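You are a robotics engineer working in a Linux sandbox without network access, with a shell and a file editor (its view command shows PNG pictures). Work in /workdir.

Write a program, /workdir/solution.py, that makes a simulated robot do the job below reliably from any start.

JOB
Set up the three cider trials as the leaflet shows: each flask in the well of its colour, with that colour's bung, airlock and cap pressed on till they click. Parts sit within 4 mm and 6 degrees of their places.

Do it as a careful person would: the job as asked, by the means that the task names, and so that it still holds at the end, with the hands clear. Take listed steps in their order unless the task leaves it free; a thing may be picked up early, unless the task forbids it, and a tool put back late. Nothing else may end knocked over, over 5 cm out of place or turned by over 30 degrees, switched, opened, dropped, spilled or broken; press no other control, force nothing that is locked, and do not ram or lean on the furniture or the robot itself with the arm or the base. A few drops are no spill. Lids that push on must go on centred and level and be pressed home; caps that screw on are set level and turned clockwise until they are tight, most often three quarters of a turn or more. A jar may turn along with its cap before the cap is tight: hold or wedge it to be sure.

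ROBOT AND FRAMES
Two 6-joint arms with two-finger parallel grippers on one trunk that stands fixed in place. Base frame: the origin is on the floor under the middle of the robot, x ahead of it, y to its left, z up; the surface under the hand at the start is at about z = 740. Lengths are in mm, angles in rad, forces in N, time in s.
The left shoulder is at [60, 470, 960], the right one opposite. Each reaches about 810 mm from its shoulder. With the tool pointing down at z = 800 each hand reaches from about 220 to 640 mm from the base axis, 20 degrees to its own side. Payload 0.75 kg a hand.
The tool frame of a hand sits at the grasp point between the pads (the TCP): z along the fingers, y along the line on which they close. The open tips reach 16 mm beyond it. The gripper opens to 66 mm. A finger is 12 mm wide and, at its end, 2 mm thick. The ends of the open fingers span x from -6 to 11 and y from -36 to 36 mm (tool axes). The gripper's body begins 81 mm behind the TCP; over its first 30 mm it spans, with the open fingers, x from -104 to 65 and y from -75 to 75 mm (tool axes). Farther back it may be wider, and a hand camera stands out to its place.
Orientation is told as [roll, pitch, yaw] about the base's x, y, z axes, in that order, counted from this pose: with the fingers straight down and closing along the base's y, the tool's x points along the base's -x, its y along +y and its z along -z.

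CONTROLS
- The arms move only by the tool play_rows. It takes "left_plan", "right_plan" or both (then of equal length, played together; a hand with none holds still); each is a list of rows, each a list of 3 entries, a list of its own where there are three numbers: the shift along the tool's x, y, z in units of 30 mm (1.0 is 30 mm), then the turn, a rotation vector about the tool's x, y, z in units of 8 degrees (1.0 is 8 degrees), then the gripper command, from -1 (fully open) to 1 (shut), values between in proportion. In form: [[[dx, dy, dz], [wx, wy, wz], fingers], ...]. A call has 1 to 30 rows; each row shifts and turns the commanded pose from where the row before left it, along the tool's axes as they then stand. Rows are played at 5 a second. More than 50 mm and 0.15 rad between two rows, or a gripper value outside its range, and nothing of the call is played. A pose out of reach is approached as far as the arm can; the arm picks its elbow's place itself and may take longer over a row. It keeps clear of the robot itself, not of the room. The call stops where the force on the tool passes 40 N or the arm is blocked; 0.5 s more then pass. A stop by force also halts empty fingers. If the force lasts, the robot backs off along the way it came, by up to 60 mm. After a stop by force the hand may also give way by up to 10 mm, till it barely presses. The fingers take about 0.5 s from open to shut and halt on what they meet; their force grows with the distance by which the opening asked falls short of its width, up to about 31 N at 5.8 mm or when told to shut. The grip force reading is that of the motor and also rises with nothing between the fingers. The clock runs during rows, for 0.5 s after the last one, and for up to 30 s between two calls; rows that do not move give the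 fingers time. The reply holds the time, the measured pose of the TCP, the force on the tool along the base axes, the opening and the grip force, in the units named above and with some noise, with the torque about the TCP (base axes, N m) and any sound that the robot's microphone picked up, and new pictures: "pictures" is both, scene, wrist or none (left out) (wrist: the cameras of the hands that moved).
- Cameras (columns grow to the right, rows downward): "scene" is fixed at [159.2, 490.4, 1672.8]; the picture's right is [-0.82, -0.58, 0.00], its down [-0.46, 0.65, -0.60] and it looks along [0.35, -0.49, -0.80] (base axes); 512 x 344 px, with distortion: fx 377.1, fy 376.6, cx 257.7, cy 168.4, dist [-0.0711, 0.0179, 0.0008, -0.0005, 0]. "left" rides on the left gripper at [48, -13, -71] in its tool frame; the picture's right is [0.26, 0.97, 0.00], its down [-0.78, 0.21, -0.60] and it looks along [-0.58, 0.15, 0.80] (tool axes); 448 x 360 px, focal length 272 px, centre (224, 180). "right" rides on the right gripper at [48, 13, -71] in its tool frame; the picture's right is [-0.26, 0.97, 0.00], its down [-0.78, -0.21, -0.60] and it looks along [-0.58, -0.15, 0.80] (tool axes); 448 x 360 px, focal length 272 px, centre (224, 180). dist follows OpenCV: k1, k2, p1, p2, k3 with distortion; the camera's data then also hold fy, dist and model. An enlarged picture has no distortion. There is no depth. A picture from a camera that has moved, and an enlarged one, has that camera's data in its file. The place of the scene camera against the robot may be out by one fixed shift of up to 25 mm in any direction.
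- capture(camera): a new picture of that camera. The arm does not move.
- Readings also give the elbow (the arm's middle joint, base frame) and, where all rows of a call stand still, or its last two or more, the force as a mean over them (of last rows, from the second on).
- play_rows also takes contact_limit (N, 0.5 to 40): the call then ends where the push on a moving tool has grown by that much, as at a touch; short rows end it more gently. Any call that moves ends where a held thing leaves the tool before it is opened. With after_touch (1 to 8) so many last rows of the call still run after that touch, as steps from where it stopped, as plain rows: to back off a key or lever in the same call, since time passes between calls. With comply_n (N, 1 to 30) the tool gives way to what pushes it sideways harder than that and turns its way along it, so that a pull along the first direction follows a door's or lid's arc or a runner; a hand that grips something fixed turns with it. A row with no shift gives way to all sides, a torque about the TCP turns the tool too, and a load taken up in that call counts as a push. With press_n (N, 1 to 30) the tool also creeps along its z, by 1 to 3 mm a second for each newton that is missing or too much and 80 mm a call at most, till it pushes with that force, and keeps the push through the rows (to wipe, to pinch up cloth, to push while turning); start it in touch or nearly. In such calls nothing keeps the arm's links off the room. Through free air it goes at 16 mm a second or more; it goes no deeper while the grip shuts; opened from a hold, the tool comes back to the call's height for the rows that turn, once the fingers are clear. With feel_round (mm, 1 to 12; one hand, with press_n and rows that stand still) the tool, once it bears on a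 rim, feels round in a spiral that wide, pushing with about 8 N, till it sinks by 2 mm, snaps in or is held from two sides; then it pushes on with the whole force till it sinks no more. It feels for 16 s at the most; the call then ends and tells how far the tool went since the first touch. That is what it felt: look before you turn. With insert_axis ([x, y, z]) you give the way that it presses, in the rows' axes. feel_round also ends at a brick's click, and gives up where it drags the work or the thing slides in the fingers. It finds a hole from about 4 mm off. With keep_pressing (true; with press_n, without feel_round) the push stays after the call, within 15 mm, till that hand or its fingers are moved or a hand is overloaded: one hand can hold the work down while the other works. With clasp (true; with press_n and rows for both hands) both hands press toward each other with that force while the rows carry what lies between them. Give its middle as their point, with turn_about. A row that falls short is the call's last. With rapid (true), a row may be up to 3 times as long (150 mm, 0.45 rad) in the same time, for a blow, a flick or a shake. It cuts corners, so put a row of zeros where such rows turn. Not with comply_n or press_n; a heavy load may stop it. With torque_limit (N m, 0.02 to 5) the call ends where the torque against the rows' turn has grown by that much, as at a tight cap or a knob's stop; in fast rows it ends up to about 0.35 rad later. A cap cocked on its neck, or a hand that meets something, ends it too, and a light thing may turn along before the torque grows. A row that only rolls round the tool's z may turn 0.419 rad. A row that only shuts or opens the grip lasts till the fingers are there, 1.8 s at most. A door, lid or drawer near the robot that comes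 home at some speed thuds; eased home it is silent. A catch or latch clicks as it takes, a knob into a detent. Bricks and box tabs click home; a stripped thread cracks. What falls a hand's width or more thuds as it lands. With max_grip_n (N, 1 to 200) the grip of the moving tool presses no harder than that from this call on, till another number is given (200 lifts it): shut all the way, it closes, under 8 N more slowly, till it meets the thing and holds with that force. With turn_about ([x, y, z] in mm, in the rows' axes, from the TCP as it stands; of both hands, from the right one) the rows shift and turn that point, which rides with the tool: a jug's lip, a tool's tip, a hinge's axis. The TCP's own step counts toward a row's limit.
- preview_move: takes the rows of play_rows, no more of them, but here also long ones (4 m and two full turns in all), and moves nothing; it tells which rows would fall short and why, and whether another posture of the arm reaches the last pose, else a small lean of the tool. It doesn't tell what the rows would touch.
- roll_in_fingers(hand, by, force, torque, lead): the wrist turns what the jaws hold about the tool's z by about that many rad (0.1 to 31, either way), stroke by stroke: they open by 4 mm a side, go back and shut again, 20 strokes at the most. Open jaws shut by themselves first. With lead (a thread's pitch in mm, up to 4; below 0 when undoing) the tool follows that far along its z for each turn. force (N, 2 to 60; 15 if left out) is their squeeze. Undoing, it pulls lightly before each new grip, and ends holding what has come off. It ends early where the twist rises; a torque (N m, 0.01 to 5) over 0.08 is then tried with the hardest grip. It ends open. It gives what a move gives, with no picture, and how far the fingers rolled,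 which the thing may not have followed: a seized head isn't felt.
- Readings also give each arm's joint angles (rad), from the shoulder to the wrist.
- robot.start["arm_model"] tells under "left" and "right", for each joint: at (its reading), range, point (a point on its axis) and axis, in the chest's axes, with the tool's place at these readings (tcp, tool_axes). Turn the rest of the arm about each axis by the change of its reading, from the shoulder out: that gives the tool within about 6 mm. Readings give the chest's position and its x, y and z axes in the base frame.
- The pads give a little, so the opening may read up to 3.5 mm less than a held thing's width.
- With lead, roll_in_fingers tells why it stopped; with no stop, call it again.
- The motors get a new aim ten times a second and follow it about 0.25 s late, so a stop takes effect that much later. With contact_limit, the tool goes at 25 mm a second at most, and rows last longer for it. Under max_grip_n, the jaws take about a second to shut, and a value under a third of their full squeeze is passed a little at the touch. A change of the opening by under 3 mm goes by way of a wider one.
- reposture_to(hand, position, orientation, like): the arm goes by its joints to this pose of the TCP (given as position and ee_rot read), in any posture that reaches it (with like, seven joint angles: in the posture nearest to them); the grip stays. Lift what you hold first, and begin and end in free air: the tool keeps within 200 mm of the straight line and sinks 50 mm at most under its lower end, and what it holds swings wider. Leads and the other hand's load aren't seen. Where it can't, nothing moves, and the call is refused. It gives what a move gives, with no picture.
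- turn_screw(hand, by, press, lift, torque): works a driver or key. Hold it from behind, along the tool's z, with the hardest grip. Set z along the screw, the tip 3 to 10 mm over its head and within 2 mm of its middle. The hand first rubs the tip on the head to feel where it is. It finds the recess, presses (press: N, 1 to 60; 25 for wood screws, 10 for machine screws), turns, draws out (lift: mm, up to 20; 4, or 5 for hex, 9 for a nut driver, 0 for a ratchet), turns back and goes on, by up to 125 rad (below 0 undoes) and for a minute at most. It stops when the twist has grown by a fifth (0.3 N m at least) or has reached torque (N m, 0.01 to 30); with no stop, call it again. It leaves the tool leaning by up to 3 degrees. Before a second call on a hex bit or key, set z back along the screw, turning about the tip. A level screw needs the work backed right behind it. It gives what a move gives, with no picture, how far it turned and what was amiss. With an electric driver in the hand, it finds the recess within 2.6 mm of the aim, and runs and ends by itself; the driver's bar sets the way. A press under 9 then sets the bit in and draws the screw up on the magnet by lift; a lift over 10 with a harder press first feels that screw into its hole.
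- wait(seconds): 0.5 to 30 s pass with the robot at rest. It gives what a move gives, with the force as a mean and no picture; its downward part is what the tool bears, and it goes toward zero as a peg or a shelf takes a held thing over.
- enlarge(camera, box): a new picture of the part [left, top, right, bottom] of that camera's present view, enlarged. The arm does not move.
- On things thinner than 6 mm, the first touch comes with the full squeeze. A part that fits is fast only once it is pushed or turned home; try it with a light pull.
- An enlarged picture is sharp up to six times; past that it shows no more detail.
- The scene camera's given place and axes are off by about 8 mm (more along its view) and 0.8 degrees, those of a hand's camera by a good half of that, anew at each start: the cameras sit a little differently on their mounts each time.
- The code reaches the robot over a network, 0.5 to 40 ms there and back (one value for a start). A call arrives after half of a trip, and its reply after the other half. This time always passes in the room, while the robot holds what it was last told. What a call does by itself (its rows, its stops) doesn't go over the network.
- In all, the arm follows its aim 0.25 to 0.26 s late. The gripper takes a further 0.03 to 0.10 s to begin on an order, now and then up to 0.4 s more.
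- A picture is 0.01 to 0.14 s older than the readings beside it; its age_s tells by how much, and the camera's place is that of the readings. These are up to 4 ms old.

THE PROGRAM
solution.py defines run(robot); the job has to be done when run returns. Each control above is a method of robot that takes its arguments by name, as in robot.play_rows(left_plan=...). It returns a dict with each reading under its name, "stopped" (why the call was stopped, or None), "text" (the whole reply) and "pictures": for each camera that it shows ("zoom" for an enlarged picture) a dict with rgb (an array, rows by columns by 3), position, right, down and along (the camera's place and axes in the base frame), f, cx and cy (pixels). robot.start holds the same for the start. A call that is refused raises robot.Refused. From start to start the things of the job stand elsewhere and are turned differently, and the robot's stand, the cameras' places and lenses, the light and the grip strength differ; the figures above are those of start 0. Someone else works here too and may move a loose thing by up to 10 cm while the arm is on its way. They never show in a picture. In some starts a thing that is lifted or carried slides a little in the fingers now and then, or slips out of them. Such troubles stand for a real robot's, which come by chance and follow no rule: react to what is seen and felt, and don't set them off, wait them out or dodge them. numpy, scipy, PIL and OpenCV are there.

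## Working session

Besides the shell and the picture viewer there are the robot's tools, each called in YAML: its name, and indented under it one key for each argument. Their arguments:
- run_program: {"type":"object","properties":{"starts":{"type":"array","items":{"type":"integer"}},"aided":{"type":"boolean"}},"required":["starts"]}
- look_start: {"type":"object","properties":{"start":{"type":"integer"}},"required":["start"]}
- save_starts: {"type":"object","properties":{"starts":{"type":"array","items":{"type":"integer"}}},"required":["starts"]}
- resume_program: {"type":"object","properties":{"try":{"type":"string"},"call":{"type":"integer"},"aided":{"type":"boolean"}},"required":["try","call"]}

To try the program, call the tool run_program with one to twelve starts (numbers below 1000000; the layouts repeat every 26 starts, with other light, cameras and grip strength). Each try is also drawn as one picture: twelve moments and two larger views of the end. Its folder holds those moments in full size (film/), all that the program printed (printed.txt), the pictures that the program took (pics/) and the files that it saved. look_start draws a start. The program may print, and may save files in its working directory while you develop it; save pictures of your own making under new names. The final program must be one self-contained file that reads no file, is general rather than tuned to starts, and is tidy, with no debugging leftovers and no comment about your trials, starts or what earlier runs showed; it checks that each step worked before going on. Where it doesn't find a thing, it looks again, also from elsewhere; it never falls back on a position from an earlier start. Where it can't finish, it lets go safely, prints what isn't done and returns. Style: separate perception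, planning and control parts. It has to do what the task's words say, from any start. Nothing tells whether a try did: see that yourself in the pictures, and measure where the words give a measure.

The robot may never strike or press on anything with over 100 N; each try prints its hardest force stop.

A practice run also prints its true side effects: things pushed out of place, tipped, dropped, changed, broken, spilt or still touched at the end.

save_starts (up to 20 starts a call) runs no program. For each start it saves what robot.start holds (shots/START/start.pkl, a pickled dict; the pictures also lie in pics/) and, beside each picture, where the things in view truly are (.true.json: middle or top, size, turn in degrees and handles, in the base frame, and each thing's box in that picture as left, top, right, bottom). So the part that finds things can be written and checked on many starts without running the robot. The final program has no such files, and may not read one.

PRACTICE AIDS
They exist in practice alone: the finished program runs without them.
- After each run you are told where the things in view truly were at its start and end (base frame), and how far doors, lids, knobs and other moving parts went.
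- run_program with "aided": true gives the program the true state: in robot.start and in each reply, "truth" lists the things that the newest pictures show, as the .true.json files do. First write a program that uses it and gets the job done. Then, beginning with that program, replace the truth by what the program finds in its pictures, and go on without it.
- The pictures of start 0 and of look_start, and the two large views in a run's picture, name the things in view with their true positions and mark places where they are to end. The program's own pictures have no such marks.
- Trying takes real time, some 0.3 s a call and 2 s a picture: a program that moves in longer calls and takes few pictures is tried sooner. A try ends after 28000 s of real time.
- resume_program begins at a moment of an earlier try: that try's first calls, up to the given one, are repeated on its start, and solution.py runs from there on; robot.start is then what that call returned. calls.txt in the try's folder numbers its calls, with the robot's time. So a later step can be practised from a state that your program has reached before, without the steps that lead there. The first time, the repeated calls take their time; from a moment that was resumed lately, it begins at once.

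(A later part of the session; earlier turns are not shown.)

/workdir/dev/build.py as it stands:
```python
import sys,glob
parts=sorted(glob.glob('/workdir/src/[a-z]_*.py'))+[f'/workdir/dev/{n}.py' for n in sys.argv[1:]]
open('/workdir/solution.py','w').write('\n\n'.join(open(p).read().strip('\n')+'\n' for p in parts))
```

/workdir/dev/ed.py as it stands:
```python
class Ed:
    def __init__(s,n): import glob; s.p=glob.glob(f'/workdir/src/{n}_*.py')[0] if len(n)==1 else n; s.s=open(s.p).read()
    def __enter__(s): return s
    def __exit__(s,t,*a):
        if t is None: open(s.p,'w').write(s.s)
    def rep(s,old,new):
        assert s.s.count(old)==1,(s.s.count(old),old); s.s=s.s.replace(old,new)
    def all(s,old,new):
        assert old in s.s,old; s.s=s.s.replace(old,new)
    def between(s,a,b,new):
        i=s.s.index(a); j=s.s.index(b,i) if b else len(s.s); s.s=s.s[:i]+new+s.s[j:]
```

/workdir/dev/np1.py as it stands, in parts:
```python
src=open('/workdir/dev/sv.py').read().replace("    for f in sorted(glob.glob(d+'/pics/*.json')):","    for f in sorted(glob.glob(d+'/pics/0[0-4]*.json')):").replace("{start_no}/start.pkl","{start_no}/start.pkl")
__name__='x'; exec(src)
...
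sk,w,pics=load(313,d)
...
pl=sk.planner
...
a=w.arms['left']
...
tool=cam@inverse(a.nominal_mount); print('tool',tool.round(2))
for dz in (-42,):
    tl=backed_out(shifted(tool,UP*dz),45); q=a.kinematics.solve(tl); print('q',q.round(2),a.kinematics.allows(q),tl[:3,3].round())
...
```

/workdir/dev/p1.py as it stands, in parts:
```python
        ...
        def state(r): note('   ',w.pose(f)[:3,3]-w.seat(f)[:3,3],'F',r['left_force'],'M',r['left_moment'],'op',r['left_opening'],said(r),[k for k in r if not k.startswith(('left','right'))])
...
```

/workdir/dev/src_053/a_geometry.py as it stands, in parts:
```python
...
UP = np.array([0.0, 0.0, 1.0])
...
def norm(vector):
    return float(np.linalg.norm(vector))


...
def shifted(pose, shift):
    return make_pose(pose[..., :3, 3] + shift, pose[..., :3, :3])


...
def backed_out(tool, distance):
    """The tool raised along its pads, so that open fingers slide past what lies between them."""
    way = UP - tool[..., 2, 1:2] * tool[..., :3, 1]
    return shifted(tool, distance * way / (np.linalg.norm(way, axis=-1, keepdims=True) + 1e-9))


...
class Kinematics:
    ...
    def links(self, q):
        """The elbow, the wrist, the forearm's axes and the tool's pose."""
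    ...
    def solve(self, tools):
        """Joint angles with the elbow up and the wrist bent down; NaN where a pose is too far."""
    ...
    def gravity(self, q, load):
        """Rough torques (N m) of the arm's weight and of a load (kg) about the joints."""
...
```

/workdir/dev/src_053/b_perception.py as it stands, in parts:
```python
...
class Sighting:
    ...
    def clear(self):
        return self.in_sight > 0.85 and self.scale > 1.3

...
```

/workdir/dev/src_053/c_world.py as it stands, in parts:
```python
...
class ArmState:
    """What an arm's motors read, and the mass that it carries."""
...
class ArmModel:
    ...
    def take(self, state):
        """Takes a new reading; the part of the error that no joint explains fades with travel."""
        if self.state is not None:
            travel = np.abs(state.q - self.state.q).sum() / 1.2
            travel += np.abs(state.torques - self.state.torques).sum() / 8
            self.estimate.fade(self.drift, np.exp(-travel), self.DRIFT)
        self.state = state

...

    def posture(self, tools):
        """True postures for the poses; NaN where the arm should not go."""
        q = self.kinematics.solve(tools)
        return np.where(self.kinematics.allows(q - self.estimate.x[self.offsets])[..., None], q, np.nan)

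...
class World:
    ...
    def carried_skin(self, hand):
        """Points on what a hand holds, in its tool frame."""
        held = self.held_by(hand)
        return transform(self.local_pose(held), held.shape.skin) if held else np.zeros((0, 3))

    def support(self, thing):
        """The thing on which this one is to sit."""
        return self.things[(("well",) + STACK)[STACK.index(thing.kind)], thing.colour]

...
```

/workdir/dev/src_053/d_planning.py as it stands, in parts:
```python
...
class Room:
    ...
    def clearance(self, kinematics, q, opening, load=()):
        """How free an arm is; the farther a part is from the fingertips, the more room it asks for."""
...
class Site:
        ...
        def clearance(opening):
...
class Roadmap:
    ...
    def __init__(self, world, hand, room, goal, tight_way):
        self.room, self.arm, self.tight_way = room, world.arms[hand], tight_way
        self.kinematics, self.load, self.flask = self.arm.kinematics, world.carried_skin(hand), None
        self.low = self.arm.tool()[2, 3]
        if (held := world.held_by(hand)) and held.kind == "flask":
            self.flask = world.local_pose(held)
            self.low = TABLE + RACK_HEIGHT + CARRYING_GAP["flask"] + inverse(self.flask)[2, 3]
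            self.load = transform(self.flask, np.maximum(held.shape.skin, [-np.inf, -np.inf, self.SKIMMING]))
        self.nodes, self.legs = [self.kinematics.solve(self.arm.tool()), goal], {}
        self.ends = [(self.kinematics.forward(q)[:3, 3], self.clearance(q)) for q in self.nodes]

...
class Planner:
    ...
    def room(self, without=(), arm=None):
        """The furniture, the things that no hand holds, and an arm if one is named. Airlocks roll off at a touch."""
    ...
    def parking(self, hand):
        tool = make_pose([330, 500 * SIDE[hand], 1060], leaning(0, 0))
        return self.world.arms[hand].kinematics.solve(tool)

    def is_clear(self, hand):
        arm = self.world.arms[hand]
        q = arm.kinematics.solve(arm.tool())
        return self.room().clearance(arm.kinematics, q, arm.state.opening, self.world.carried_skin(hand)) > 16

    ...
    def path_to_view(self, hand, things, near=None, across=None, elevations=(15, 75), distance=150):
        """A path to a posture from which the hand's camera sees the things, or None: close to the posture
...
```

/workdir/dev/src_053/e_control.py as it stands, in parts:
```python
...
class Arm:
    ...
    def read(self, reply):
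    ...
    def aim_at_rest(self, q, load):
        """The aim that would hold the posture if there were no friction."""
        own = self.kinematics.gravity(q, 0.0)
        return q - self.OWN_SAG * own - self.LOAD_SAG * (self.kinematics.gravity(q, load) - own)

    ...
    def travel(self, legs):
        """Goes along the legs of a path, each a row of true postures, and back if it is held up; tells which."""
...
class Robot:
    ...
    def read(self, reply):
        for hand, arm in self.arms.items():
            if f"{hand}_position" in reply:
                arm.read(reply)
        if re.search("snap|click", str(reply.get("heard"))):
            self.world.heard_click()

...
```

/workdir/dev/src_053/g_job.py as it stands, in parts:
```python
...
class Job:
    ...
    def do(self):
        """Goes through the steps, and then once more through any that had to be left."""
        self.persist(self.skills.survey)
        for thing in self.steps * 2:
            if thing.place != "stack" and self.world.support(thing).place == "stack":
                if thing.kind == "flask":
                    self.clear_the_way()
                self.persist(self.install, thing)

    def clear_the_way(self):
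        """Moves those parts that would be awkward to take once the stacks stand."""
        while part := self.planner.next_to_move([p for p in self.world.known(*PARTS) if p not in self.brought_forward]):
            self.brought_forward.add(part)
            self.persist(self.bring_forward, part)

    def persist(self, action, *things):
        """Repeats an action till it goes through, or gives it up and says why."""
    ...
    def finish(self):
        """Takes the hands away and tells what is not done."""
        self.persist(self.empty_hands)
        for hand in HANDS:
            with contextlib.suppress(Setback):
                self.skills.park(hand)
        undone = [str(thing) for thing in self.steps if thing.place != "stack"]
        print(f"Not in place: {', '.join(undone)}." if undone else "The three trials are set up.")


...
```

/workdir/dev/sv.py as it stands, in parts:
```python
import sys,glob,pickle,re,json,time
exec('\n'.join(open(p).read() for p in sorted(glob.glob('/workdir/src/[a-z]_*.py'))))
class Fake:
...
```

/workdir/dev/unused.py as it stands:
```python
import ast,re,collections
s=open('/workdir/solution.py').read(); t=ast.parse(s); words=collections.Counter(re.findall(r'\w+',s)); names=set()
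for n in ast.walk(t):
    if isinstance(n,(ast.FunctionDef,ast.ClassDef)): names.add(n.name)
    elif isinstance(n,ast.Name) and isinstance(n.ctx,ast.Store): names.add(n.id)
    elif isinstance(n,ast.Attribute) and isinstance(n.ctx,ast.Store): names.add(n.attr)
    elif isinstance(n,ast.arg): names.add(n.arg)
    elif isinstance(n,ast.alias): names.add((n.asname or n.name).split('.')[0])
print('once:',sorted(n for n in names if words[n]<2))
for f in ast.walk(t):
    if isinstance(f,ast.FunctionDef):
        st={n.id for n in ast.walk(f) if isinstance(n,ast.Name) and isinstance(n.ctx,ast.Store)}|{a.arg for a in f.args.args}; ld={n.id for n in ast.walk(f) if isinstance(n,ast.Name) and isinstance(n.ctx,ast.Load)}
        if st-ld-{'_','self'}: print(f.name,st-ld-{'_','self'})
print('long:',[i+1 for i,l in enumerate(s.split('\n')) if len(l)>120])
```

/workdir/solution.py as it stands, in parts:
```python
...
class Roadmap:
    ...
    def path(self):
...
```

View /workdir/dev/m.png

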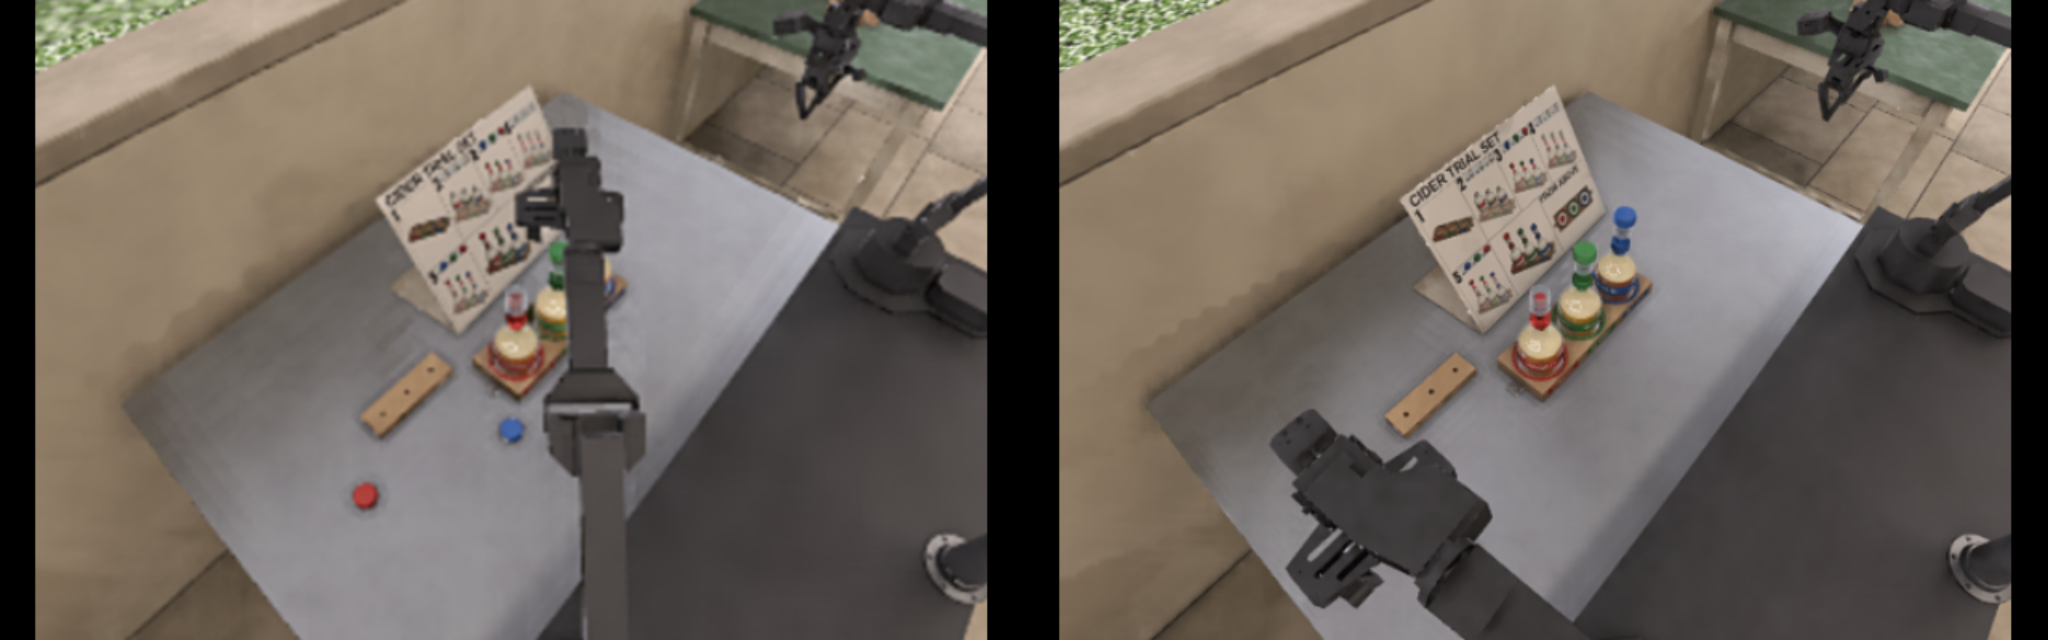

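```bash
cd /workdir && grep -n "solve(self.arm.tool())\|solve(arm.tool())\|solve(self.model.tool())" src/* && python - <<'EOF'
exec(open('/workdir/dev/ed.py').read())
with Ed('c') as e:
    e.rep('''    def posture(self, tools):''','''    def present_posture(self):
        """The true posture. The hand of a stretched arm can seem to be beyond its reach; the joints then tell."""
        x, q = self.estimate.x, self.kinematics.solve(self.tool())
        return self.state.q + x[self.offsets] + x[self.flex] * self.state.torques if np.isnan(q).any() else q

    def posture(self, tools):''')
with Ed('d') as e:
    e.rep("self.nodes, self.legs = [self.kinematics.solve(self.arm.tool()), goal], {}","self.nodes, self.legs = [self.arm.present_posture(), goal], {}")
    e.rep('''        arm = self.world.arms[hand]
        q = arm.kinematics.solve(arm.tool())
        return self.room().clearance(arm.kinematics, q, arm.state.opening, self.world.carried_skin(hand)) > 16''','''        arm, load = self.world.arms[hand], self.world.carried_skin(hand)
        return self.room().clearance(arm.kinematics, arm.present_posture(), arm.state.opening, load) > 16''')
with Ed('g') as e:
    e.rep('''        """Goes through the steps, and then once more through any that had to be left."""
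        self.persist(self.skills.survey)
        for thing in self.steps * 2:
            if thing.place != "stack" and self.world.support(thing).place == "stack":
                if thing.kind == "flask":
                    self.clear_the_way()
                self.persist(self.install, thing)
''','''        """Goes through the steps, and again through any that had to be left for as long as that gets more done."""
        self.persist(self.skills.survey)
        self.go_through_steps()
        left = np.inf
        while len(self.undone()) < left:
            left = len(self.undone())
            self.go_through_steps()

    def undone(self):
        return [thing for thing in self.steps if thing.place != "stack"]

    def go_through_steps(self):
        for thing in self.steps:
            if thing.place != "stack" and self.world.support(thing).place == "stack":
                if thing.kind == "flask":
                    self.clear_the_way()
                self.persist(self.install, thing)
''')
    e.rep('''        undone = [str(thing) for thing in self.steps if thing.place != "stack"]
        print(f"Not in place: {', '.join(undone)}." if undone else "The three trials are set up.")''','''        undone = ", ".join(map(str, self.undone()))
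        print(f"Not in place: {undone}." if undone else "The three trials are set up.")''')
EOF
python - <<'EOF'
s=open('/workdir/dev/np1.py').read()
s=s[:s.index("for dz in (-42,):")].replace("src=open('/workdir/dev/sv.py').read()","import sys\nsrc=open('/workdir/dev/sv.py').read().replace('/workdir/src/',sys.argv[1]+'/')")
s+='''
k=a.kinematics; q0=k.solve(backed_out(shifted(tool,UP*-42),45)); print('bend',q0[2]-k.crank,'margin mm',k.upper+k.fore-norm(k.links(q0)[1]-k.shoulder))
qr=pl.parking('right'); w.arms['right'].take(ArmState(qr,66.0,w.arms['right'].kinematics.gravity(qr,0.0)))
arm=sk.arms['left']; played=[]
arm.robot.call=lambda c,**kw: (played.append(kw['left_plan']),{'stopped':None})[1]
for bend in (0.25,0.18,0.12,0.06):
  for out in (0,2,4):
    q=q0.copy(); db=bend-(q0[2]-k.crank); q[2]+=db; q[1]-=db/2; q[4]-=db/2
    a.take(ArmState(q,66.0,k.gravity(q,0.0)))
    u=k.links(q)[1]-k.shoulder; w.estimate.x[a.drift]=[*(u/norm(u)*out),0,0,0]
    t0=time.time(); path=pl.path_to_view('left',[w.things['cap','red']],elevations=(45,85)); t1=time.time()-t0
    res=None
    if path:
        arm.aim=arm.aim_at_rest(q,0.0); played.clear(); arm.got_to=lambda q:False
        try:
            arm.got_to=lambda q:True; arm.travel(path); res=sum(map(len,played))
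        except Setback as e: res=e
    print(bend,out,'nan start',np.isnan(k.solve(a.tool())).any(),'path',bool(path),'%.2fs'%t1,'rows',res,flush=True)
'''
open('/workdir/dev/np2.py','w').write(s)
EOF
export OMP_NUM_THREADS=1 OPENBLAS_NUM_THREADS=1; (timeout 100 python dev/np2.py /workdir/dev/src_053 > dev/o1.txt 2>&1 &); timeout 100 python dev/np2.py /workdir/src > dev/o2.txt 2>&1; sleep 2; tail -13 dev/o1.txt; echo; tail -13 dev/o2.txt
```

```text
src/d_planning.py:236:        self.nodes, self.legs = [self.kinematics.solve(self.arm.tool()), goal], {}
src/d_planning.py:494:        q = arm.kinematics.solve(arm.tool())
{'position': [430.7, 44.9, 1056.9], 'right': [0.5589, 0.8085, -0.1843], 'down': [0.4684, -0.1245, 0.8746], 'along': [0.6842, -0.5752, -0.4483], 'f': 496.4, 'cx': 219.4, 'cy': 292.4, 'age_s': 0.049}
tool [[-6.20000e-01  7.40000e-01  2.70000e-01  4.87940e+02]
 [ 6.40000e-01  6.70000e-01 -3.90000e-01 -4.84000e+00]
 [-4.60000e-01 -7.00000e-02 -8.80000e-01  1.01634e+03]
 [ 0.00000e+00  0.00000e+00  0.00000e+00  1.00000e+00]]
bend 0.3776630757261482 margin mm 10.767885838797383
0.25 0 nan start False path True 0.71s rows 19
0.25 2 nan start False path True 0.60s rows 19
0.25 4 nan start False path True 0.57s rows 19
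0.18 0 nan start False path True 0.59s rows 19
0.18 2 nan start True path False 0.92s rows None
0.18 4 nan start True path False 0.67s rows None
0.12 0 nan start False path True 0.50s rows 19

bend 0.3776630757261482 margin mm 10.767885838797383
0.25 0 nan start False path True 0.49s rows 19
0.25 2 nan start False path True 0.48s rows 19
0.25 4 nan start False path True 0.54s rows 19
0.18 0 nan start False path True 0.50s rows 19
0.18 2 nan start True path True 0.51s rows 19
0.18 4 nan start True path True 0.51s rows 19
0.12 0 nan start False path True 0.52s rows 19
0.12 2 nan start True path True 0.59s rows 19
0.12 4 nan start True path True 0.58s rows 19
0.06 0 nan start True path True 0.59s rows 19
0.06 2 nan start True path True 0.54s rows 19
0.06 4 nan start True path True 0.54s rows 20
```

```bash
cd /workdir && python dev/build.py && python dev/unused.py; python -c "import solution" && cp solution.py dev/final_057.py && rm -rf dev/src_057 && cp -r src dev/src_057 && diff dev/final_053.py solution.py; awk 'length>120' solution.py | wc -l
```

```text
once: ['__str__']
long: []
952a953,957
>     def present_posture(self):
>         """The true posture. The hand of a stretched arm can seem to be beyond its reach; the joints then tell."""
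>         x, q = self.estimate.x, self.kinematics.solve(self.tool())
>         return self.state.q + x[self.offsets] + x[self.flex] * self.state.torques if np.isnan(q).any() else q
> 
1650c1655
<         self.nodes, self.legs = [self.kinematics.solve(self.arm.tool()), goal], {}
---
>         self.nodes, self.legs = [self.arm.present_posture(), goal], {}
1907,1909c1912,1913
<         arm = self.world.arms[hand]
<         q = arm.kinematics.solve(arm.tool())
<         return self.room().clearance(arm.kinematics, q, arm.state.opening, self.world.carried_skin(hand)) > 16
---
>         arm, load = self.world.arms[hand], self.world.carried_skin(hand)
>         return self.room().clearance(arm.kinematics, arm.present_posture(), arm.state.opening, load) > 16
2672c2676
<         """Goes through the steps, and then once more through any that had to be left."""
---
>         """Goes through the steps, and again through any that had to be left for as long as that gets more done."""
2674c2678,2688
<         for thing in self.steps * 2:
---
>         self.go_through_steps()
>         left = np.inf
>         while len(self.undone()) < left:
>             left = len(self.undone())
>             self.go_through_steps()
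> 
>     def undone(self):
>         return [thing for thing in self.steps if thing.place != "stack"]
> 
>     def go_through_steps(self):
>         for thing in self.steps:
2755,2756c2769,2770
<         undone = [str(thing) for thing in self.steps if thing.place != "stack"]
<         print(f"Not in place: {', '.join(undone)}." if undone else "The three trials are set up.")
---
>         undone = ", ".join(map(str, self.undone()))
>         print(f"Not in place: {undone}." if undone else "The three trials are set up.")
0
```

run_program:
  starts: [339,350,351,352,353,354,355,356,357,358,359,360]

```text
start 339: the program ran to its end; ended at 849 s after 545 calls; force stops 0; side effects: none; picture: runs/057_start339/film.png
truly, at the start (base frame, mm): sweet cider flask middle [617.0, -402.0, 805.0], turned -85.0 degrees; sharp cider flask middle [327.0, 19.0, 805.0], turned 136.0 degrees; bitter cider flask middle [373.0, -252.0, 805.0], turned 56.0 degrees; red bung middle [680.0, 307.0, 754.0], turned -139.0 degrees; red airlock middle [310.0, 165.0, 756.0], turned -50.0 degrees; red cap middle [512.0, 452.0, 748.0], turned -11.0 degrees; green bung middle [512.0, 231.0, 754.0], turned -104.0 degrees; green airlock middle [460.0, 315.0, 756.0], turned 125.0 degrees; green cap middle [332.0, 260.0, 748.0], turned -57.0 degrees; blue bung middle [577.0, 152.0, 754.0], turned 95.0 degrees; blue airlock middle [274.0, 366.0, 756.0], turned 152.0 degrees; blue cap middle [414.0, 215.0, 748.0], turned -114.0 degrees; airlock stand middle [595.0, 285.0, 750.0], turned -90.0 degrees; cider trial leaflet middle [728.0, -70.0, 873.0], turned -86.0 degrees
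truly, at the end (base frame, mm): sweet cider flask middle [496.0, 110.0, 815.0], turned -12.0 degrees; sharp cider flask middle [494.0, -1.0, 815.0], turned 144.0 degrees; bitter cider flask middle [494.0, -110.0, 815.0], turned 58.0 degrees; red bung middle [496.0, 110.0, 881.0], turned -161.0 degrees; red airlock middle [496.0, 110.0, 919.0], turned 52.0 degrees; red cap middle [496.0, 110.0, 956.0], turned -47.0 degrees; green bung middle [494.0, -1.0, 881.0], turned -124.0 degrees; green airlock middle [494.0, -1.0, 919.0], turned 35.0 degrees; green cap middle [494.0, -1.0, 955.0], turned 72.0 degrees; blue bung middle [494.0, -110.0, 881.0], turned -1.0 degrees; blue airlock middle [494.0, -110.0, 919.0], turned 36.0 degrees; blue cap middle [494.0, -110.0, 955.0], turned -10.0 degrees
The three trials are set up.

start 350: the program ran to its end; ended at 974 s after 570 calls; force stops 0; side effects: none; picture: runs/057_start350/film.png
truly, at the start (base frame, mm): sweet cider flask middle [435.0, -357.0, 805.0], turned -139.0 degrees; sharp cider flask middle [523.0, -619.0, 805.0], turned 50.0 degrees; bitter cider flask middle [602.0, -405.0, 805.0], turned -6.0 degrees; red bung middle [451.0, 103.0, 754.0], turned -44.0 degrees; red airlock middle [743.0, 238.0, 756.0], turned 156.0 degrees; red cap middle [474.0, 235.0, 748.0], turned -96.0 degrees; green bung middle [546.0, 186.0, 754.0], turned 116.0 degrees; green airlock middle [626.0, 10.0, 756.0], turned -137.0 degrees; green cap middle [328.0, 89.0, 748.0], turned -178.0 degrees; blue bung middle [365.0, -78.0, 754.0], turned -56.0 degrees; blue airlock middle [544.0, 24.0, 784.0], turned 173.0 degrees; blue cap middle [432.0, -104.0, 748.0], turned -27.0 degrees; airlock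 stand middle [645.0, 135.0, 750.0], turned -90.0 degrees
truly, at the end (base frame, mm): sweet cider flask middle [545.0, -41.0, 815.0], turned 76.0 degrees; sharp cider flask middle [545.0, -150.0, 815.0], turned 103.0 degrees; bitter cider flask middle [544.0, -260.0, 815.0], turned 8.0 degrees; red airlock middle [545.0, -41.0, 919.0], turned 100.0 degrees; red cap middle [545.0, -41.0, 955.0], turned 116.0 degrees; green bung middle [545.0, -150.0, 881.0], turned 76.0 degrees; green airlock middle [545.0, -150.0, 919.0], turned 146.0 degrees; green cap middle [545.0, -150.0, 955.0], turned 147.0 degrees; blue bung middle [544.0, -260.0, 881.0], turned -84.0 degrees; blue airlock middle [544.0, -260.0, 919.0], turned 136.0 degrees; blue cap middle [544.0, -260.0, 955.0], turned -68.0 degrees
The three trials are set up.

start 351: the program ran to its end; ended at 828 s after 540 calls; force stops 0; side effects: none; picture: runs/057_start351/film.png
truly, at the start (base frame, mm): sweet cider flask middle [413.0, -323.0, 805.0], turned 39.0 degrees; sharp cider flask middle [451.0, -552.0, 805.0], turned 89.0 degrees; bitter cider flask middle [556.0, -499.0, 805.0], turned -76.0 degrees; red bung middle [533.0, 110.0, 754.0], turned 128.0 degrees; red airlock middle [327.0, 72.0, 756.0], turned -146.0 degrees; red cap middle [476.0, 277.0, 748.0], turned 37.0 degrees; green bung middle [652.0, -138.0, 754.0], turned 64.0 degrees; green airlock middle [622.0, 242.0, 756.0], turned -48.0 degrees; green cap middle [417.0, -186.0, 748.0], turned -118.0 degrees; blue bung middle [449.0, 59.0, 754.0], turned -179.0 degrees; blue airlock middle [400.0, -44.0, 756.0], turned 71.0 degrees; blue cap middle [347.0, -133.0, 748.0], turned 168.0 degrees; airlock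 stand middle [645.0, 85.0, 750.0], turned -90.0 degrees
truly, at the end (base frame, mm): sweet cider flask middle [544.0, -90.0, 815.0], turned 57.0 degrees; sharp cider flask middle [545.0, -199.0, 815.0], turned 127.0 degrees; bitter cider flask middle [545.0, -309.0, 815.0], turned -58.0 degrees; red bung middle [544.0, -90.0, 881.0], turned -171.0 degrees; red airlock middle [544.0, -90.0, 919.0], turned 24.0 degrees; red cap middle [544.0, -90.0, 955.0], turned -108.0 degrees; green bung middle [545.0, -199.0, 881.0], turned -151.0 degrees; green airlock middle [545.0, -199.0, 919.0], turned 123.0 degrees; green cap middle [545.0, -199.0, 955.0], turned -129.0 degrees; blue bung middle [545.0, -309.0, 881.0], turned 132.0 degrees; blue airlock middle [545.0, -309.0, 919.0], turned -9.0 degrees; blue cap middle [545.0, -309.0, 955.0], turned 129.0 degrees
The three trials are set up.

start 352: the program ran to its end; ended at 782 s after 499 calls; force stops 0; side effects: none; picture: runs/057_start352/film.png
truly, at the start (base frame, mm): sweet cider flask middle [369.0, -194.0, 805.0], turned -63.0 degrees; sharp cider flask middle [608.0, -291.0, 805.0], turned 54.0 degrees; bitter cider flask middle [446.0, -402.0, 805.0], turned -115.0 degrees; red bung middle [400.0, 273.0, 754.0], turned 152.0 degrees; red airlock middle [438.0, 192.0, 756.0], turned 174.0 degrees; red cap middle [380.0, 343.0, 748.0], turned -33.0 degrees; green bung middle [617.0, 147.0, 754.0], turned 18.0 degrees; green airlock middle [684.0, 305.0, 756.0], turned 170.0 degrees; green cap middle [316.0, -26.0, 748.0], turned 13.0 degrees; blue bung middle [279.0, 275.0, 754.0], turned 22.0 degrees; blue airlock middle [484.0, 330.0, 756.0], turned -179.0 degrees;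 blue cap middle [386.0, -46.0, 748.0], turned 87.0 degrees; airlock stand middle [595.0, 285.0, 750.0], turned -90.0 degrees
truly, at the end (base frame, mm): sweet cider flask middle [494.0, 109.0, 815.0], turned -7.0 degrees; sharp cider flask middle [494.0, -1.0, 815.0], turned 80.0 degrees; bitter cider flask middle [494.0, -110.0, 815.0], turned -84.0 degrees; red bung middle [494.0, 109.0, 881.0], turned 143.0 degrees; red airlock middle [494.0, 109.0, 919.0], turned 66.0 degrees; red cap middle [494.0, 109.0, 955.0], turned -11.0 degrees; green bung middle [494.0, -1.0, 881.0], turned 29.0 degrees; green airlock middle [494.0, -1.0, 919.0], turned 65.0 degrees; green cap middle [494.0, -1.0, 955.0], turned 6.0 degrees; blue bung middle [494.0, -110.0, 881.0], turned -144.0 degrees; blue airlock middle [494.0, -110.0, 919.0], turned 31.0 degrees; blue cap middle [494.0, -110.0, 955.0], turned 75.0 degrees
The three trials are set up.

start 353: the program ran to its end; ended at 950 s after 574 calls; force stops 0; side effects: none; picture: runs/057_start353/film.png
truly, at the start (base frame, mm): sweet cider flask middle [435.0, -246.0, 805.0], turned 29.0 degrees; sharp cider flask middle [273.0, 0.0, 805.0], turned -104.0 degrees; bitter cider flask middle [604.0, -125.0, 805.0], turned 17.0 degrees; red bung middle [663.0, 326.0, 754.0], turned -99.0 degrees; red airlock middle [501.0, 226.0, 756.0], turned -7.0 degrees; red cap middle [423.0, 376.0, 748.0], turned 134.0 degrees; green bung middle [411.0, 445.0, 754.0], turned -164.0 degrees; green airlock middle [684.0, 402.0, 756.0], turned 123.0 degrees; green cap middle [256.0, 228.0, 748.0], turned -137.0 degrees; blue bung middle [456.0, 311.0, 754.0], turned -177.0 degrees; blue airlock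 middle [542.0, 328.0, 760.0], turned -122.0 degrees; blue cap middle [349.0, 164.0, 748.0], turned 29.0 degrees; airlock stand middle [595.0, 285.0, 750.0], turned -90.0 degrees; cider trial leaflet middle [771.0, 18.0, 873.0], turned -89.0 degrees
truly, at the end (base frame, mm): sweet cider flask middle [494.0, 110.0, 815.0], turned 78.0 degrees; sharp cider flask middle [495.0, 1.0, 815.0], turned -80.0 degrees; bitter cider flask middle [494.0, -109.0, 815.0], turned 23.0 degrees; red bung middle [494.0, 110.0, 881.0], turned -128.0 degrees; red airlock middle [494.0, 110.0, 919.0], turned 46.0 degrees; red cap middle [494.0, 110.0, 955.0], turned 104.0 degrees; green bung middle [495.0, 1.0, 881.0], turned 99.0 degrees; green airlock middle [495.0, 1.0, 919.0], turned 54.0 degrees; green cap middle [495.0, 1.0, 955.0], turned 23.0 degrees; blue bung middle [494.0, -109.0, 881.0], turned 55.0 degrees; blue airlock middle [494.0, -109.0, 919.0], turned 32.0 degrees; blue cap middle [494.0, -109.0, 955.0], turned 2.0 degrees
The three trials are set up.

start 354: the program ran to its end; ended at 955 s after 565 calls; force stops 0; side effects: none; picture: runs/057_start354/film.png
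truly, at the start (base frame, mm): sweet cider flask middle [304.0, -305.0, 805.0], turned 58.0 degrees; sharp cider flask middle [665.0, -594.0, 805.0], turned 86.0 degrees; bitter cider flask middle [410.0, -510.0, 805.0], turned 0.0 degrees; red bung middle [455.0, 233.0, 754.0], turned 163.0 degrees; red airlock middle [694.0, 100.0, 756.0], turned -22.0 degrees; red cap middle [380.0, -42.0, 748.0], turned 118.0 degrees; green bung middle [529.0, -13.0, 754.0], turned 28.0 degrees; green airlock middle [382.0, 59.0, 756.0], turned -12.0 degrees; green cap middle [320.0, -139.0, 748.0], turned -176.0 degrees; blue airlock middle [596.0, -56.0, 756.0], turned 152.0 degrees; blue cap middle [577.0, -193.0, 748.0], turned -97.0 degrees; cider trial leaflet middle [716.0, -263.0, 873.0], turned -90.0 degrees; airlock stand middle [595.0, 85.0, 750.0], turned -90.0 degrees
truly, at the end (base frame, mm): sweet cider flask middle [494.0, -89.0, 815.0], turned 65.0 degrees; sharp cider flask middle [494.0, -200.0, 815.0], turned 128.0 degrees; bitter cider flask middle [495.0, -310.0, 815.0], turned 28.0 degrees; red bung middle [494.0, -89.0, 881.0], turned -52.0 degrees; red airlock middle [494.0, -89.0, 919.0], turned 10.0 degrees; red cap middle [494.0, -89.0, 955.0], turned 106.0 degrees; green bung middle [494.0, -200.0, 881.0], turned 10.0 degrees; green airlock middle [494.0, -200.0, 919.0], turned 171.0 degrees; green cap middle [494.0, -200.0, 955.0], turned 165.0 degrees; blue bung middle [495.0, -310.0, 881.0], turned 52.0 degrees; blue airlock middle [495.0, -310.0, 919.0], turned 102.0 degrees; blue cap middle [495.0, -310.0, 955.0], turned -97.0 degrees
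The three trials are set up.

start 355: the program ran to its end; ended at 877 s after 556 calls; force stops 0; side effects: none; picture: runs/057_start355/film.png
truly, at the start (base frame, mm): sweet cider flask middle [461.0, -233.0, 805.0], turned -174.0 degrees; sharp cider flask middle [349.0, 17.0, 805.0], turned -72.0 degrees; bitter cider flask middle [754.0, -204.0, 805.0], turned 58.0 degrees; red bung middle [765.0, 382.0, 754.0], turned -157.0 degrees; red airlock middle [491.0, 381.0, 756.0], turned 31.0 degrees; red cap middle [309.0, 523.0, 748.0], turned -132.0 degrees; green bung middle [289.0, 220.0, 754.0], turned 43.0 degrees; green airlock middle [607.0, 568.0, 756.0], turned -170.0 degrees; green cap middle [513.0, 514.0, 748.0], turned 48.0 degrees; blue bung middle [596.0, 143.0, 754.0], turned 111.0 degrees; blue airlock middle [402.0, 205.0, 756.0], turned -3.0 degrees; blue cap middle [365.0, 439.0, 748.0], turned -122.0 degrees; airlock stand middle [595.0, 385.0, 750.0], turned -90.0 degrees
truly, at the end (base frame, mm): sharp cider flask middle [494.0, 100.0, 815.0], turned -55.0 degrees; bitter cider flask middle [495.0, -9.0, 815.0], turned 67.0 degrees; red airlock middle [494.0, 209.0, 919.0], turned 51.0 degrees; red cap middle [494.0, 209.0, 955.0], turned -179.0 degrees; green bung middle [494.0, 100.0, 881.0], turned 43.0 degrees; green airlock middle [494.0, 100.0, 919.0], turned 50.0 degrees; green cap middle [494.0, 100.0, 955.0], turned 5.0 degrees; blue bung middle [495.0, -9.0, 881.0], turned -146.0 degrees; blue airlock middle [495.0, -9.0, 919.0], turned 15.0 degrees; blue cap middle [495.0, -9.0, 955.0], turned -11.0 degrees; airlock stand middle [595.0, 385.0, 750.0], turned -90.0 degrees
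The three trials are set up.

start 356: the program ran to its end; ended at 924 s after 585 calls; force stops 0; side effects: none; picture: runs/057_start356/film.png
truly, at the start (base frame, mm): sweet cider flask middle [606.0, -394.0, 805.0], turned -152.0 degrees; sharp cider flask middle [380.0, -407.0, 805.0], turned 68.0 degrees; bitter cider flask middle [328.0, -241.0, 805.0], turned 90.0 degrees; red bung middle [613.0, 72.0, 754.0], turned -149.0 degrees; red airlock middle [615.0, -142.0, 756.0], turned -166.0 degrees; red cap middle [385.0, 118.0, 748.0], turned 178.0 degrees; green bung middle [461.0, 427.0, 754.0], turned 39.0 degrees; green airlock middle [476.0, 326.0, 756.0], turned 79.0 degrees; green cap middle [272.0, 385.0, 748.0], turned -82.0 degrees; blue bung middle [495.0, 244.0, 754.0], turned -127.0 degrees; blue airlock middle [359.0, 219.0, 756.0], turned 124.0 degrees; blue cap middle [682.0, 403.0, 748.0], turned -104.0 degrees; airlock stand middle [595.0, 285.0, 750.0], turned -90.0 degrees
truly, at the end (base frame, mm): sweet cider flask middle [494.0, 110.0, 815.0], turned -64.0 degrees; sharp cider flask middle [496.0, 0.0, 815.0], turned -57.0 degrees; bitter cider flask middle [494.0, -110.0, 815.0], turned 93.0 degrees; red bung middle [494.0, 110.0, 881.0], turned -155.0 degrees; blue airlock middle [494.0, -110.0, 919.0], turned 31.0 degrees; blue cap middle [494.0, -110.0, 955.0], turned -101.0 degrees
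The three trials are set up.

start 357: the program ran to its end; ended at 760 s after 486 calls; force stops 0; side effects: none; picture: runs/057_start357/film.png
truly, at the start (base frame, mm): sweet cider flask middle [310.0, -230.0, 805.0], turned 153.0 degrees; sharp cider flask middle [575.0, -337.0, 805.0], turned -150.0 degrees; bitter cider flask middle [589.0, -210.0, 805.0], turned -4.0 degrees; red bung middle [393.0, 446.0, 754.0], turned -93.0 degrees; red airlock middle [352.0, 286.0, 756.0], turned -2.0 degrees; red cap middle [398.0, 99.0, 748.0], turned -77.0 degrees; green bung middle [533.0, 471.0, 754.0], turned 123.0 degrees; green airlock middle [648.0, 432.0, 756.0], turned -124.0 degrees; green cap middle [411.0, 312.0, 748.0], turned 147.0 degrees; blue bung middle [344.0, 40.0, 754.0], turned -13.0 degrees; blue airlock middle [307.0, 120.0, 756.0], turned 10.0 degrees; blue cap middle [727.0, 327.0, 748.0], turned 96.0 degrees; airlock stand middle [595.0, 285.0, 750.0], turned -90.0 degrees
truly, at the end (base frame, mm): sweet cider flask middle [495.0, 109.0, 815.0], turned -169.0 degrees; sharp cider flask middle [496.0, 1.0, 815.0], turned -118.0 degrees; bitter cider flask middle [496.0, -111.0, 815.0], turned 6.0 degrees; red bung middle [495.0, 109.0, 881.0], turned -131.0 degrees; red airlock middle [495.0, 109.0, 919.0], turned 63.0 degrees; red cap middle [495.0, 109.0, 955.0], turned -90.0 degrees; green bung middle [496.0, 1.0, 881.0], turned 56.0 degrees; green airlock middle [496.0, 1.0, 919.0], turned 34.0 degrees; green cap middle [496.0, 1.0, 955.0], turned -72.0 degrees; blue bung middle [496.0, -111.0, 881.0], turned -35.0 degrees; blue airlock middle [496.0, -111.0, 919.0], turned 43.0 degrees; blue cap middle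 [496.0, -111.0, 955.0], turned 94.0 degrees
The three trials are set up.

start 358: the program ran to its end; ended at 914 s after 563 calls; force stops 0; side effects: none; picture: runs/057_start358/film.png
truly, at the start (base frame, mm): sweet cider flask middle [369.0, -165.0, 805.0], turned 41.0 degrees; sharp cider flask middle [448.0, -446.0, 805.0], turned 154.0 degrees; bitter cider flask middle [634.0, -317.0, 805.0], turned -171.0 degrees; red bung middle [565.0, 222.0, 754.0], turned 94.0 degrees; red airlock middle [682.0, 56.0, 756.0], turned -130.0 degrees; red cap middle [474.0, 358.0, 748.0], turned -109.0 degrees; green bung middle [405.0, 10.0, 754.0], turned 74.0 degrees; green airlock middle [328.0, 172.0, 756.0], turned -130.0 degrees; green cap middle [424.0, -60.0, 748.0], turned -77.0 degrees; blue bung middle [469.0, 204.0, 754.0], turned 143.0 degrees; blue airlock middle [654.0, 109.0, 756.0], turned 112.0 degrees; blue cap middle [435.0, 97.0, 748.0], turned 152.0 degrees; airlock stand middle [646.0, 245.0, 750.0], turned -90.0 degrees
truly, at the end (base frame, mm): sweet cider flask middle [543.0, 60.0, 815.0], turned 89.0 degrees; sharp cider flask middle [544.0, -51.0, 815.0], turned -164.0 degrees; bitter cider flask middle [544.0, -161.0, 815.0], turned -153.0 degrees; red cap middle [543.0, 60.0, 955.0], turned 23.0 degrees; green bung middle [544.0, -51.0, 881.0], turned 63.0 degrees; green airlock middle [544.0, -51.0, 919.0], turned 47.0 degrees; green cap middle [544.0, -51.0, 955.0], turned -108.0 degrees; blue bung middle [544.0, -161.0, 881.0], turned 82.0 degrees; blue airlock middle [544.0, -161.0, 919.0], turned 9.0 degrees; blue cap middle [544.0, -161.0, 955.0], turned 123.0 degrees
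The three trials are set up.

start 359: the program ran to its end; ended at 1025 s after 627 calls; force stops 0; side effects: none; picture: runs/057_start359/film.png
truly, at the start (base frame, mm): sweet cider flask middle [558.0, -350.0, 805.0], turned -26.0 degrees; sharp cider flask middle [298.0, -50.0, 805.0], turned 21.0 degrees; bitter cider flask middle [607.0, -216.0, 805.0], turned 109.0 degrees; red bung middle [329.0, 85.0, 754.0], turned -24.0 degrees; red airlock middle [355.0, 114.0, 756.0], turned 71.0 degrees; red cap middle [483.0, 296.0, 748.0], turned 19.0 degrees; green bung middle [691.0, 429.0, 754.0], turned 107.0 degrees; green airlock middle [372.0, 298.0, 756.0], turned -106.0 degrees; green cap middle [703.0, 322.0, 748.0], turned 32.0 degrees; blue bung middle [522.0, 414.0, 754.0], turned 6.0 degrees; blue airlock middle [493.0, 512.0, 756.0], turned 12.0 degrees; blue cap middle [637.0, 78.0, 748.0], turned -80.0 degrees; airlock stand middle [595.0, 285.0, 750.0], turned -90.0 degrees
truly, at the end (base frame, mm): sweet cider flask middle [493.0, 110.0, 815.0], turned 46.0 degrees; sharp cider flask middle [495.0, -1.0, 815.0], turned 41.0 degrees; bitter cider flask middle [494.0, -110.0, 815.0], turned 119.0 degrees; red bung middle [493.0, 110.0, 881.0], turned 41.0 degrees; red airlock middle [493.0, 110.0, 919.0], turned -63.0 degrees; red cap middle [493.0, 110.0, 955.0], turned -4.0 degrees; green bung middle [495.0, -1.0, 881.0], turned 62.0 degrees; green airlock middle [495.0, -1.0, 919.0], turned 31.0 degrees; green cap middle [495.0, -1.0, 955.0], turned 1.0 degrees; blue bung middle [494.0, -110.0, 881.0], turned 77.0 degrees; blue airlock middle [494.0, -110.0, 919.0], turned 92.0 degrees; blue cap middle [494.0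, -110.0, 955.0], turned -141.0 degrees; airlock stand middle [595.0, 285.0, 750.0], turned -90.0 degrees
The three trials are set up.

start 360: the program ran to its end; ended at 969 s after 560 calls; force stops 0; side effects: none; picture: runs/057_start360/film.png
truly, at the start (base frame, mm): sweet cider flask middle [392.0, -398.0, 805.0], turned 105.0 degrees; sharp cider flask middle [670.0, -395.0, 805.0], turned 91.0 degrees; bitter cider flask middle [598.0, -248.0, 805.0], turned -46.0 degrees; red bung middle [430.0, 186.0, 754.0], turned -179.0 degrees; red airlock middle [415.0, -24.0, 756.0], turned 169.0 degrees; red cap middle [477.0, 328.0, 748.0], turned -46.0 degrees; green bung middle [459.0, 123.0, 754.0], turned 3.0 degrees; green airlock middle [714.0, 178.0, 756.0], turned 98.0 degrees; green cap middle [446.0, 243.0, 748.0], turned 173.0 degrees; blue bung middle [340.0, 263.0, 754.0], turned 72.0 degrees; blue airlock middle [333.0, 1.0, 756.0], turned 118.0 degrees; blue cap middle [387.0, -179.0, 748.0], turned -128.0 degrees; airlock stand middle [595.0, 185.0, 750.0], turned -90.0 degrees
truly, at the end (base frame, mm): sweet cider flask middle [495.0, 10.0, 815.0], turned -24.0 degrees; sharp cider flask middle [496.0, -99.0, 815.0], turned 128.0 degrees; bitter cider flask middle [495.0, -209.0, 815.0], turned -38.0 degrees; red bung middle [495.0, 10.0, 881.0], turned 177.0 degrees; green bung middle [496.0, -99.0, 881.0], turned 101.0 degrees; green airlock middle [496.0, -99.0, 919.0], turned 54.0 degrees; green cap middle [496.0, -99.0, 955.0], turned -81.0 degrees; blue bung middle [495.0, -209.0, 881.0], turned 22.0 degrees; blue airlock middle [495.0, -209.0, 919.0], turned -44.0 degrees; blue cap middle [495.0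, -209.0, 955.0], turned -129.0 degrees
The three trials are set up.
```

```bash
cd /workdir && cmp solution.py dev/final_057.py && cmp solution.py runs/057_start360/solution.py && grep -nE "open\(|pickle|truth|imwrite|print\(" solution.py; python - <<'EOF'
import cv2,glob,os,numpy as np
rows=[]
for s in (350,355,356,358,360):
    d=f'runs/057_start{s}'
    fs=sorted(glob.glob(d+'/pics/*.png'),key=lambda f:int(os.path.basename(f).split('_')[0]))
    ims=[(f,cv2.imread(f)) for f in fs[-45:]]
    def red(im):
        h=cv2.cvtColor(im,cv2.COLOR_BGR2HSV); return (((h[...,0]<6)|(h[...,0]>172))&(h[...,1]>120)).mean()
    zooms=[(f,im) for f,im in ims if 'zoom' in f and red(im)>0.05]
    def green(im):
        h=cv2.cvtColor(im,cv2.COLOR_BGR2HSV); return ((h[...,0]>42)&(h[...,0]<80)&(h[...,1]>90)).mean()
    gz=[(f,im) for f,im in ims if 'zoom' in f and green(im)>0.1]
    whole=[im for f,im in ims if 'zoom' not in f][-2:]
    pick=[gz[-1][1] if gz else ims[0][1], zooms[-1][1] if zooms else ims[0][1]]+whole+[ims[-1][1]]
    row=np.hstack([cv2.resize(im,(340,272)) for im in pick]+[cv2.resize(cv2.imread(sorted(glob.glob(d+'/film/*.png'))[-1]),(405,272))])
    cv2.putText(row,str(s),(4,18),0,0.7,(0,255,255),2); rows.append(row)
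cv2.imwrite('dev/m.png',np.vstack(rows))
EOF
```

```text
2709:                    print(f"A step was given up: {setback}.")
2770:        print(f"Not in place: {undone}." if undone else "The three trials are set up.")
2778:        print(f"The work was broken off: {error!r}.")
```

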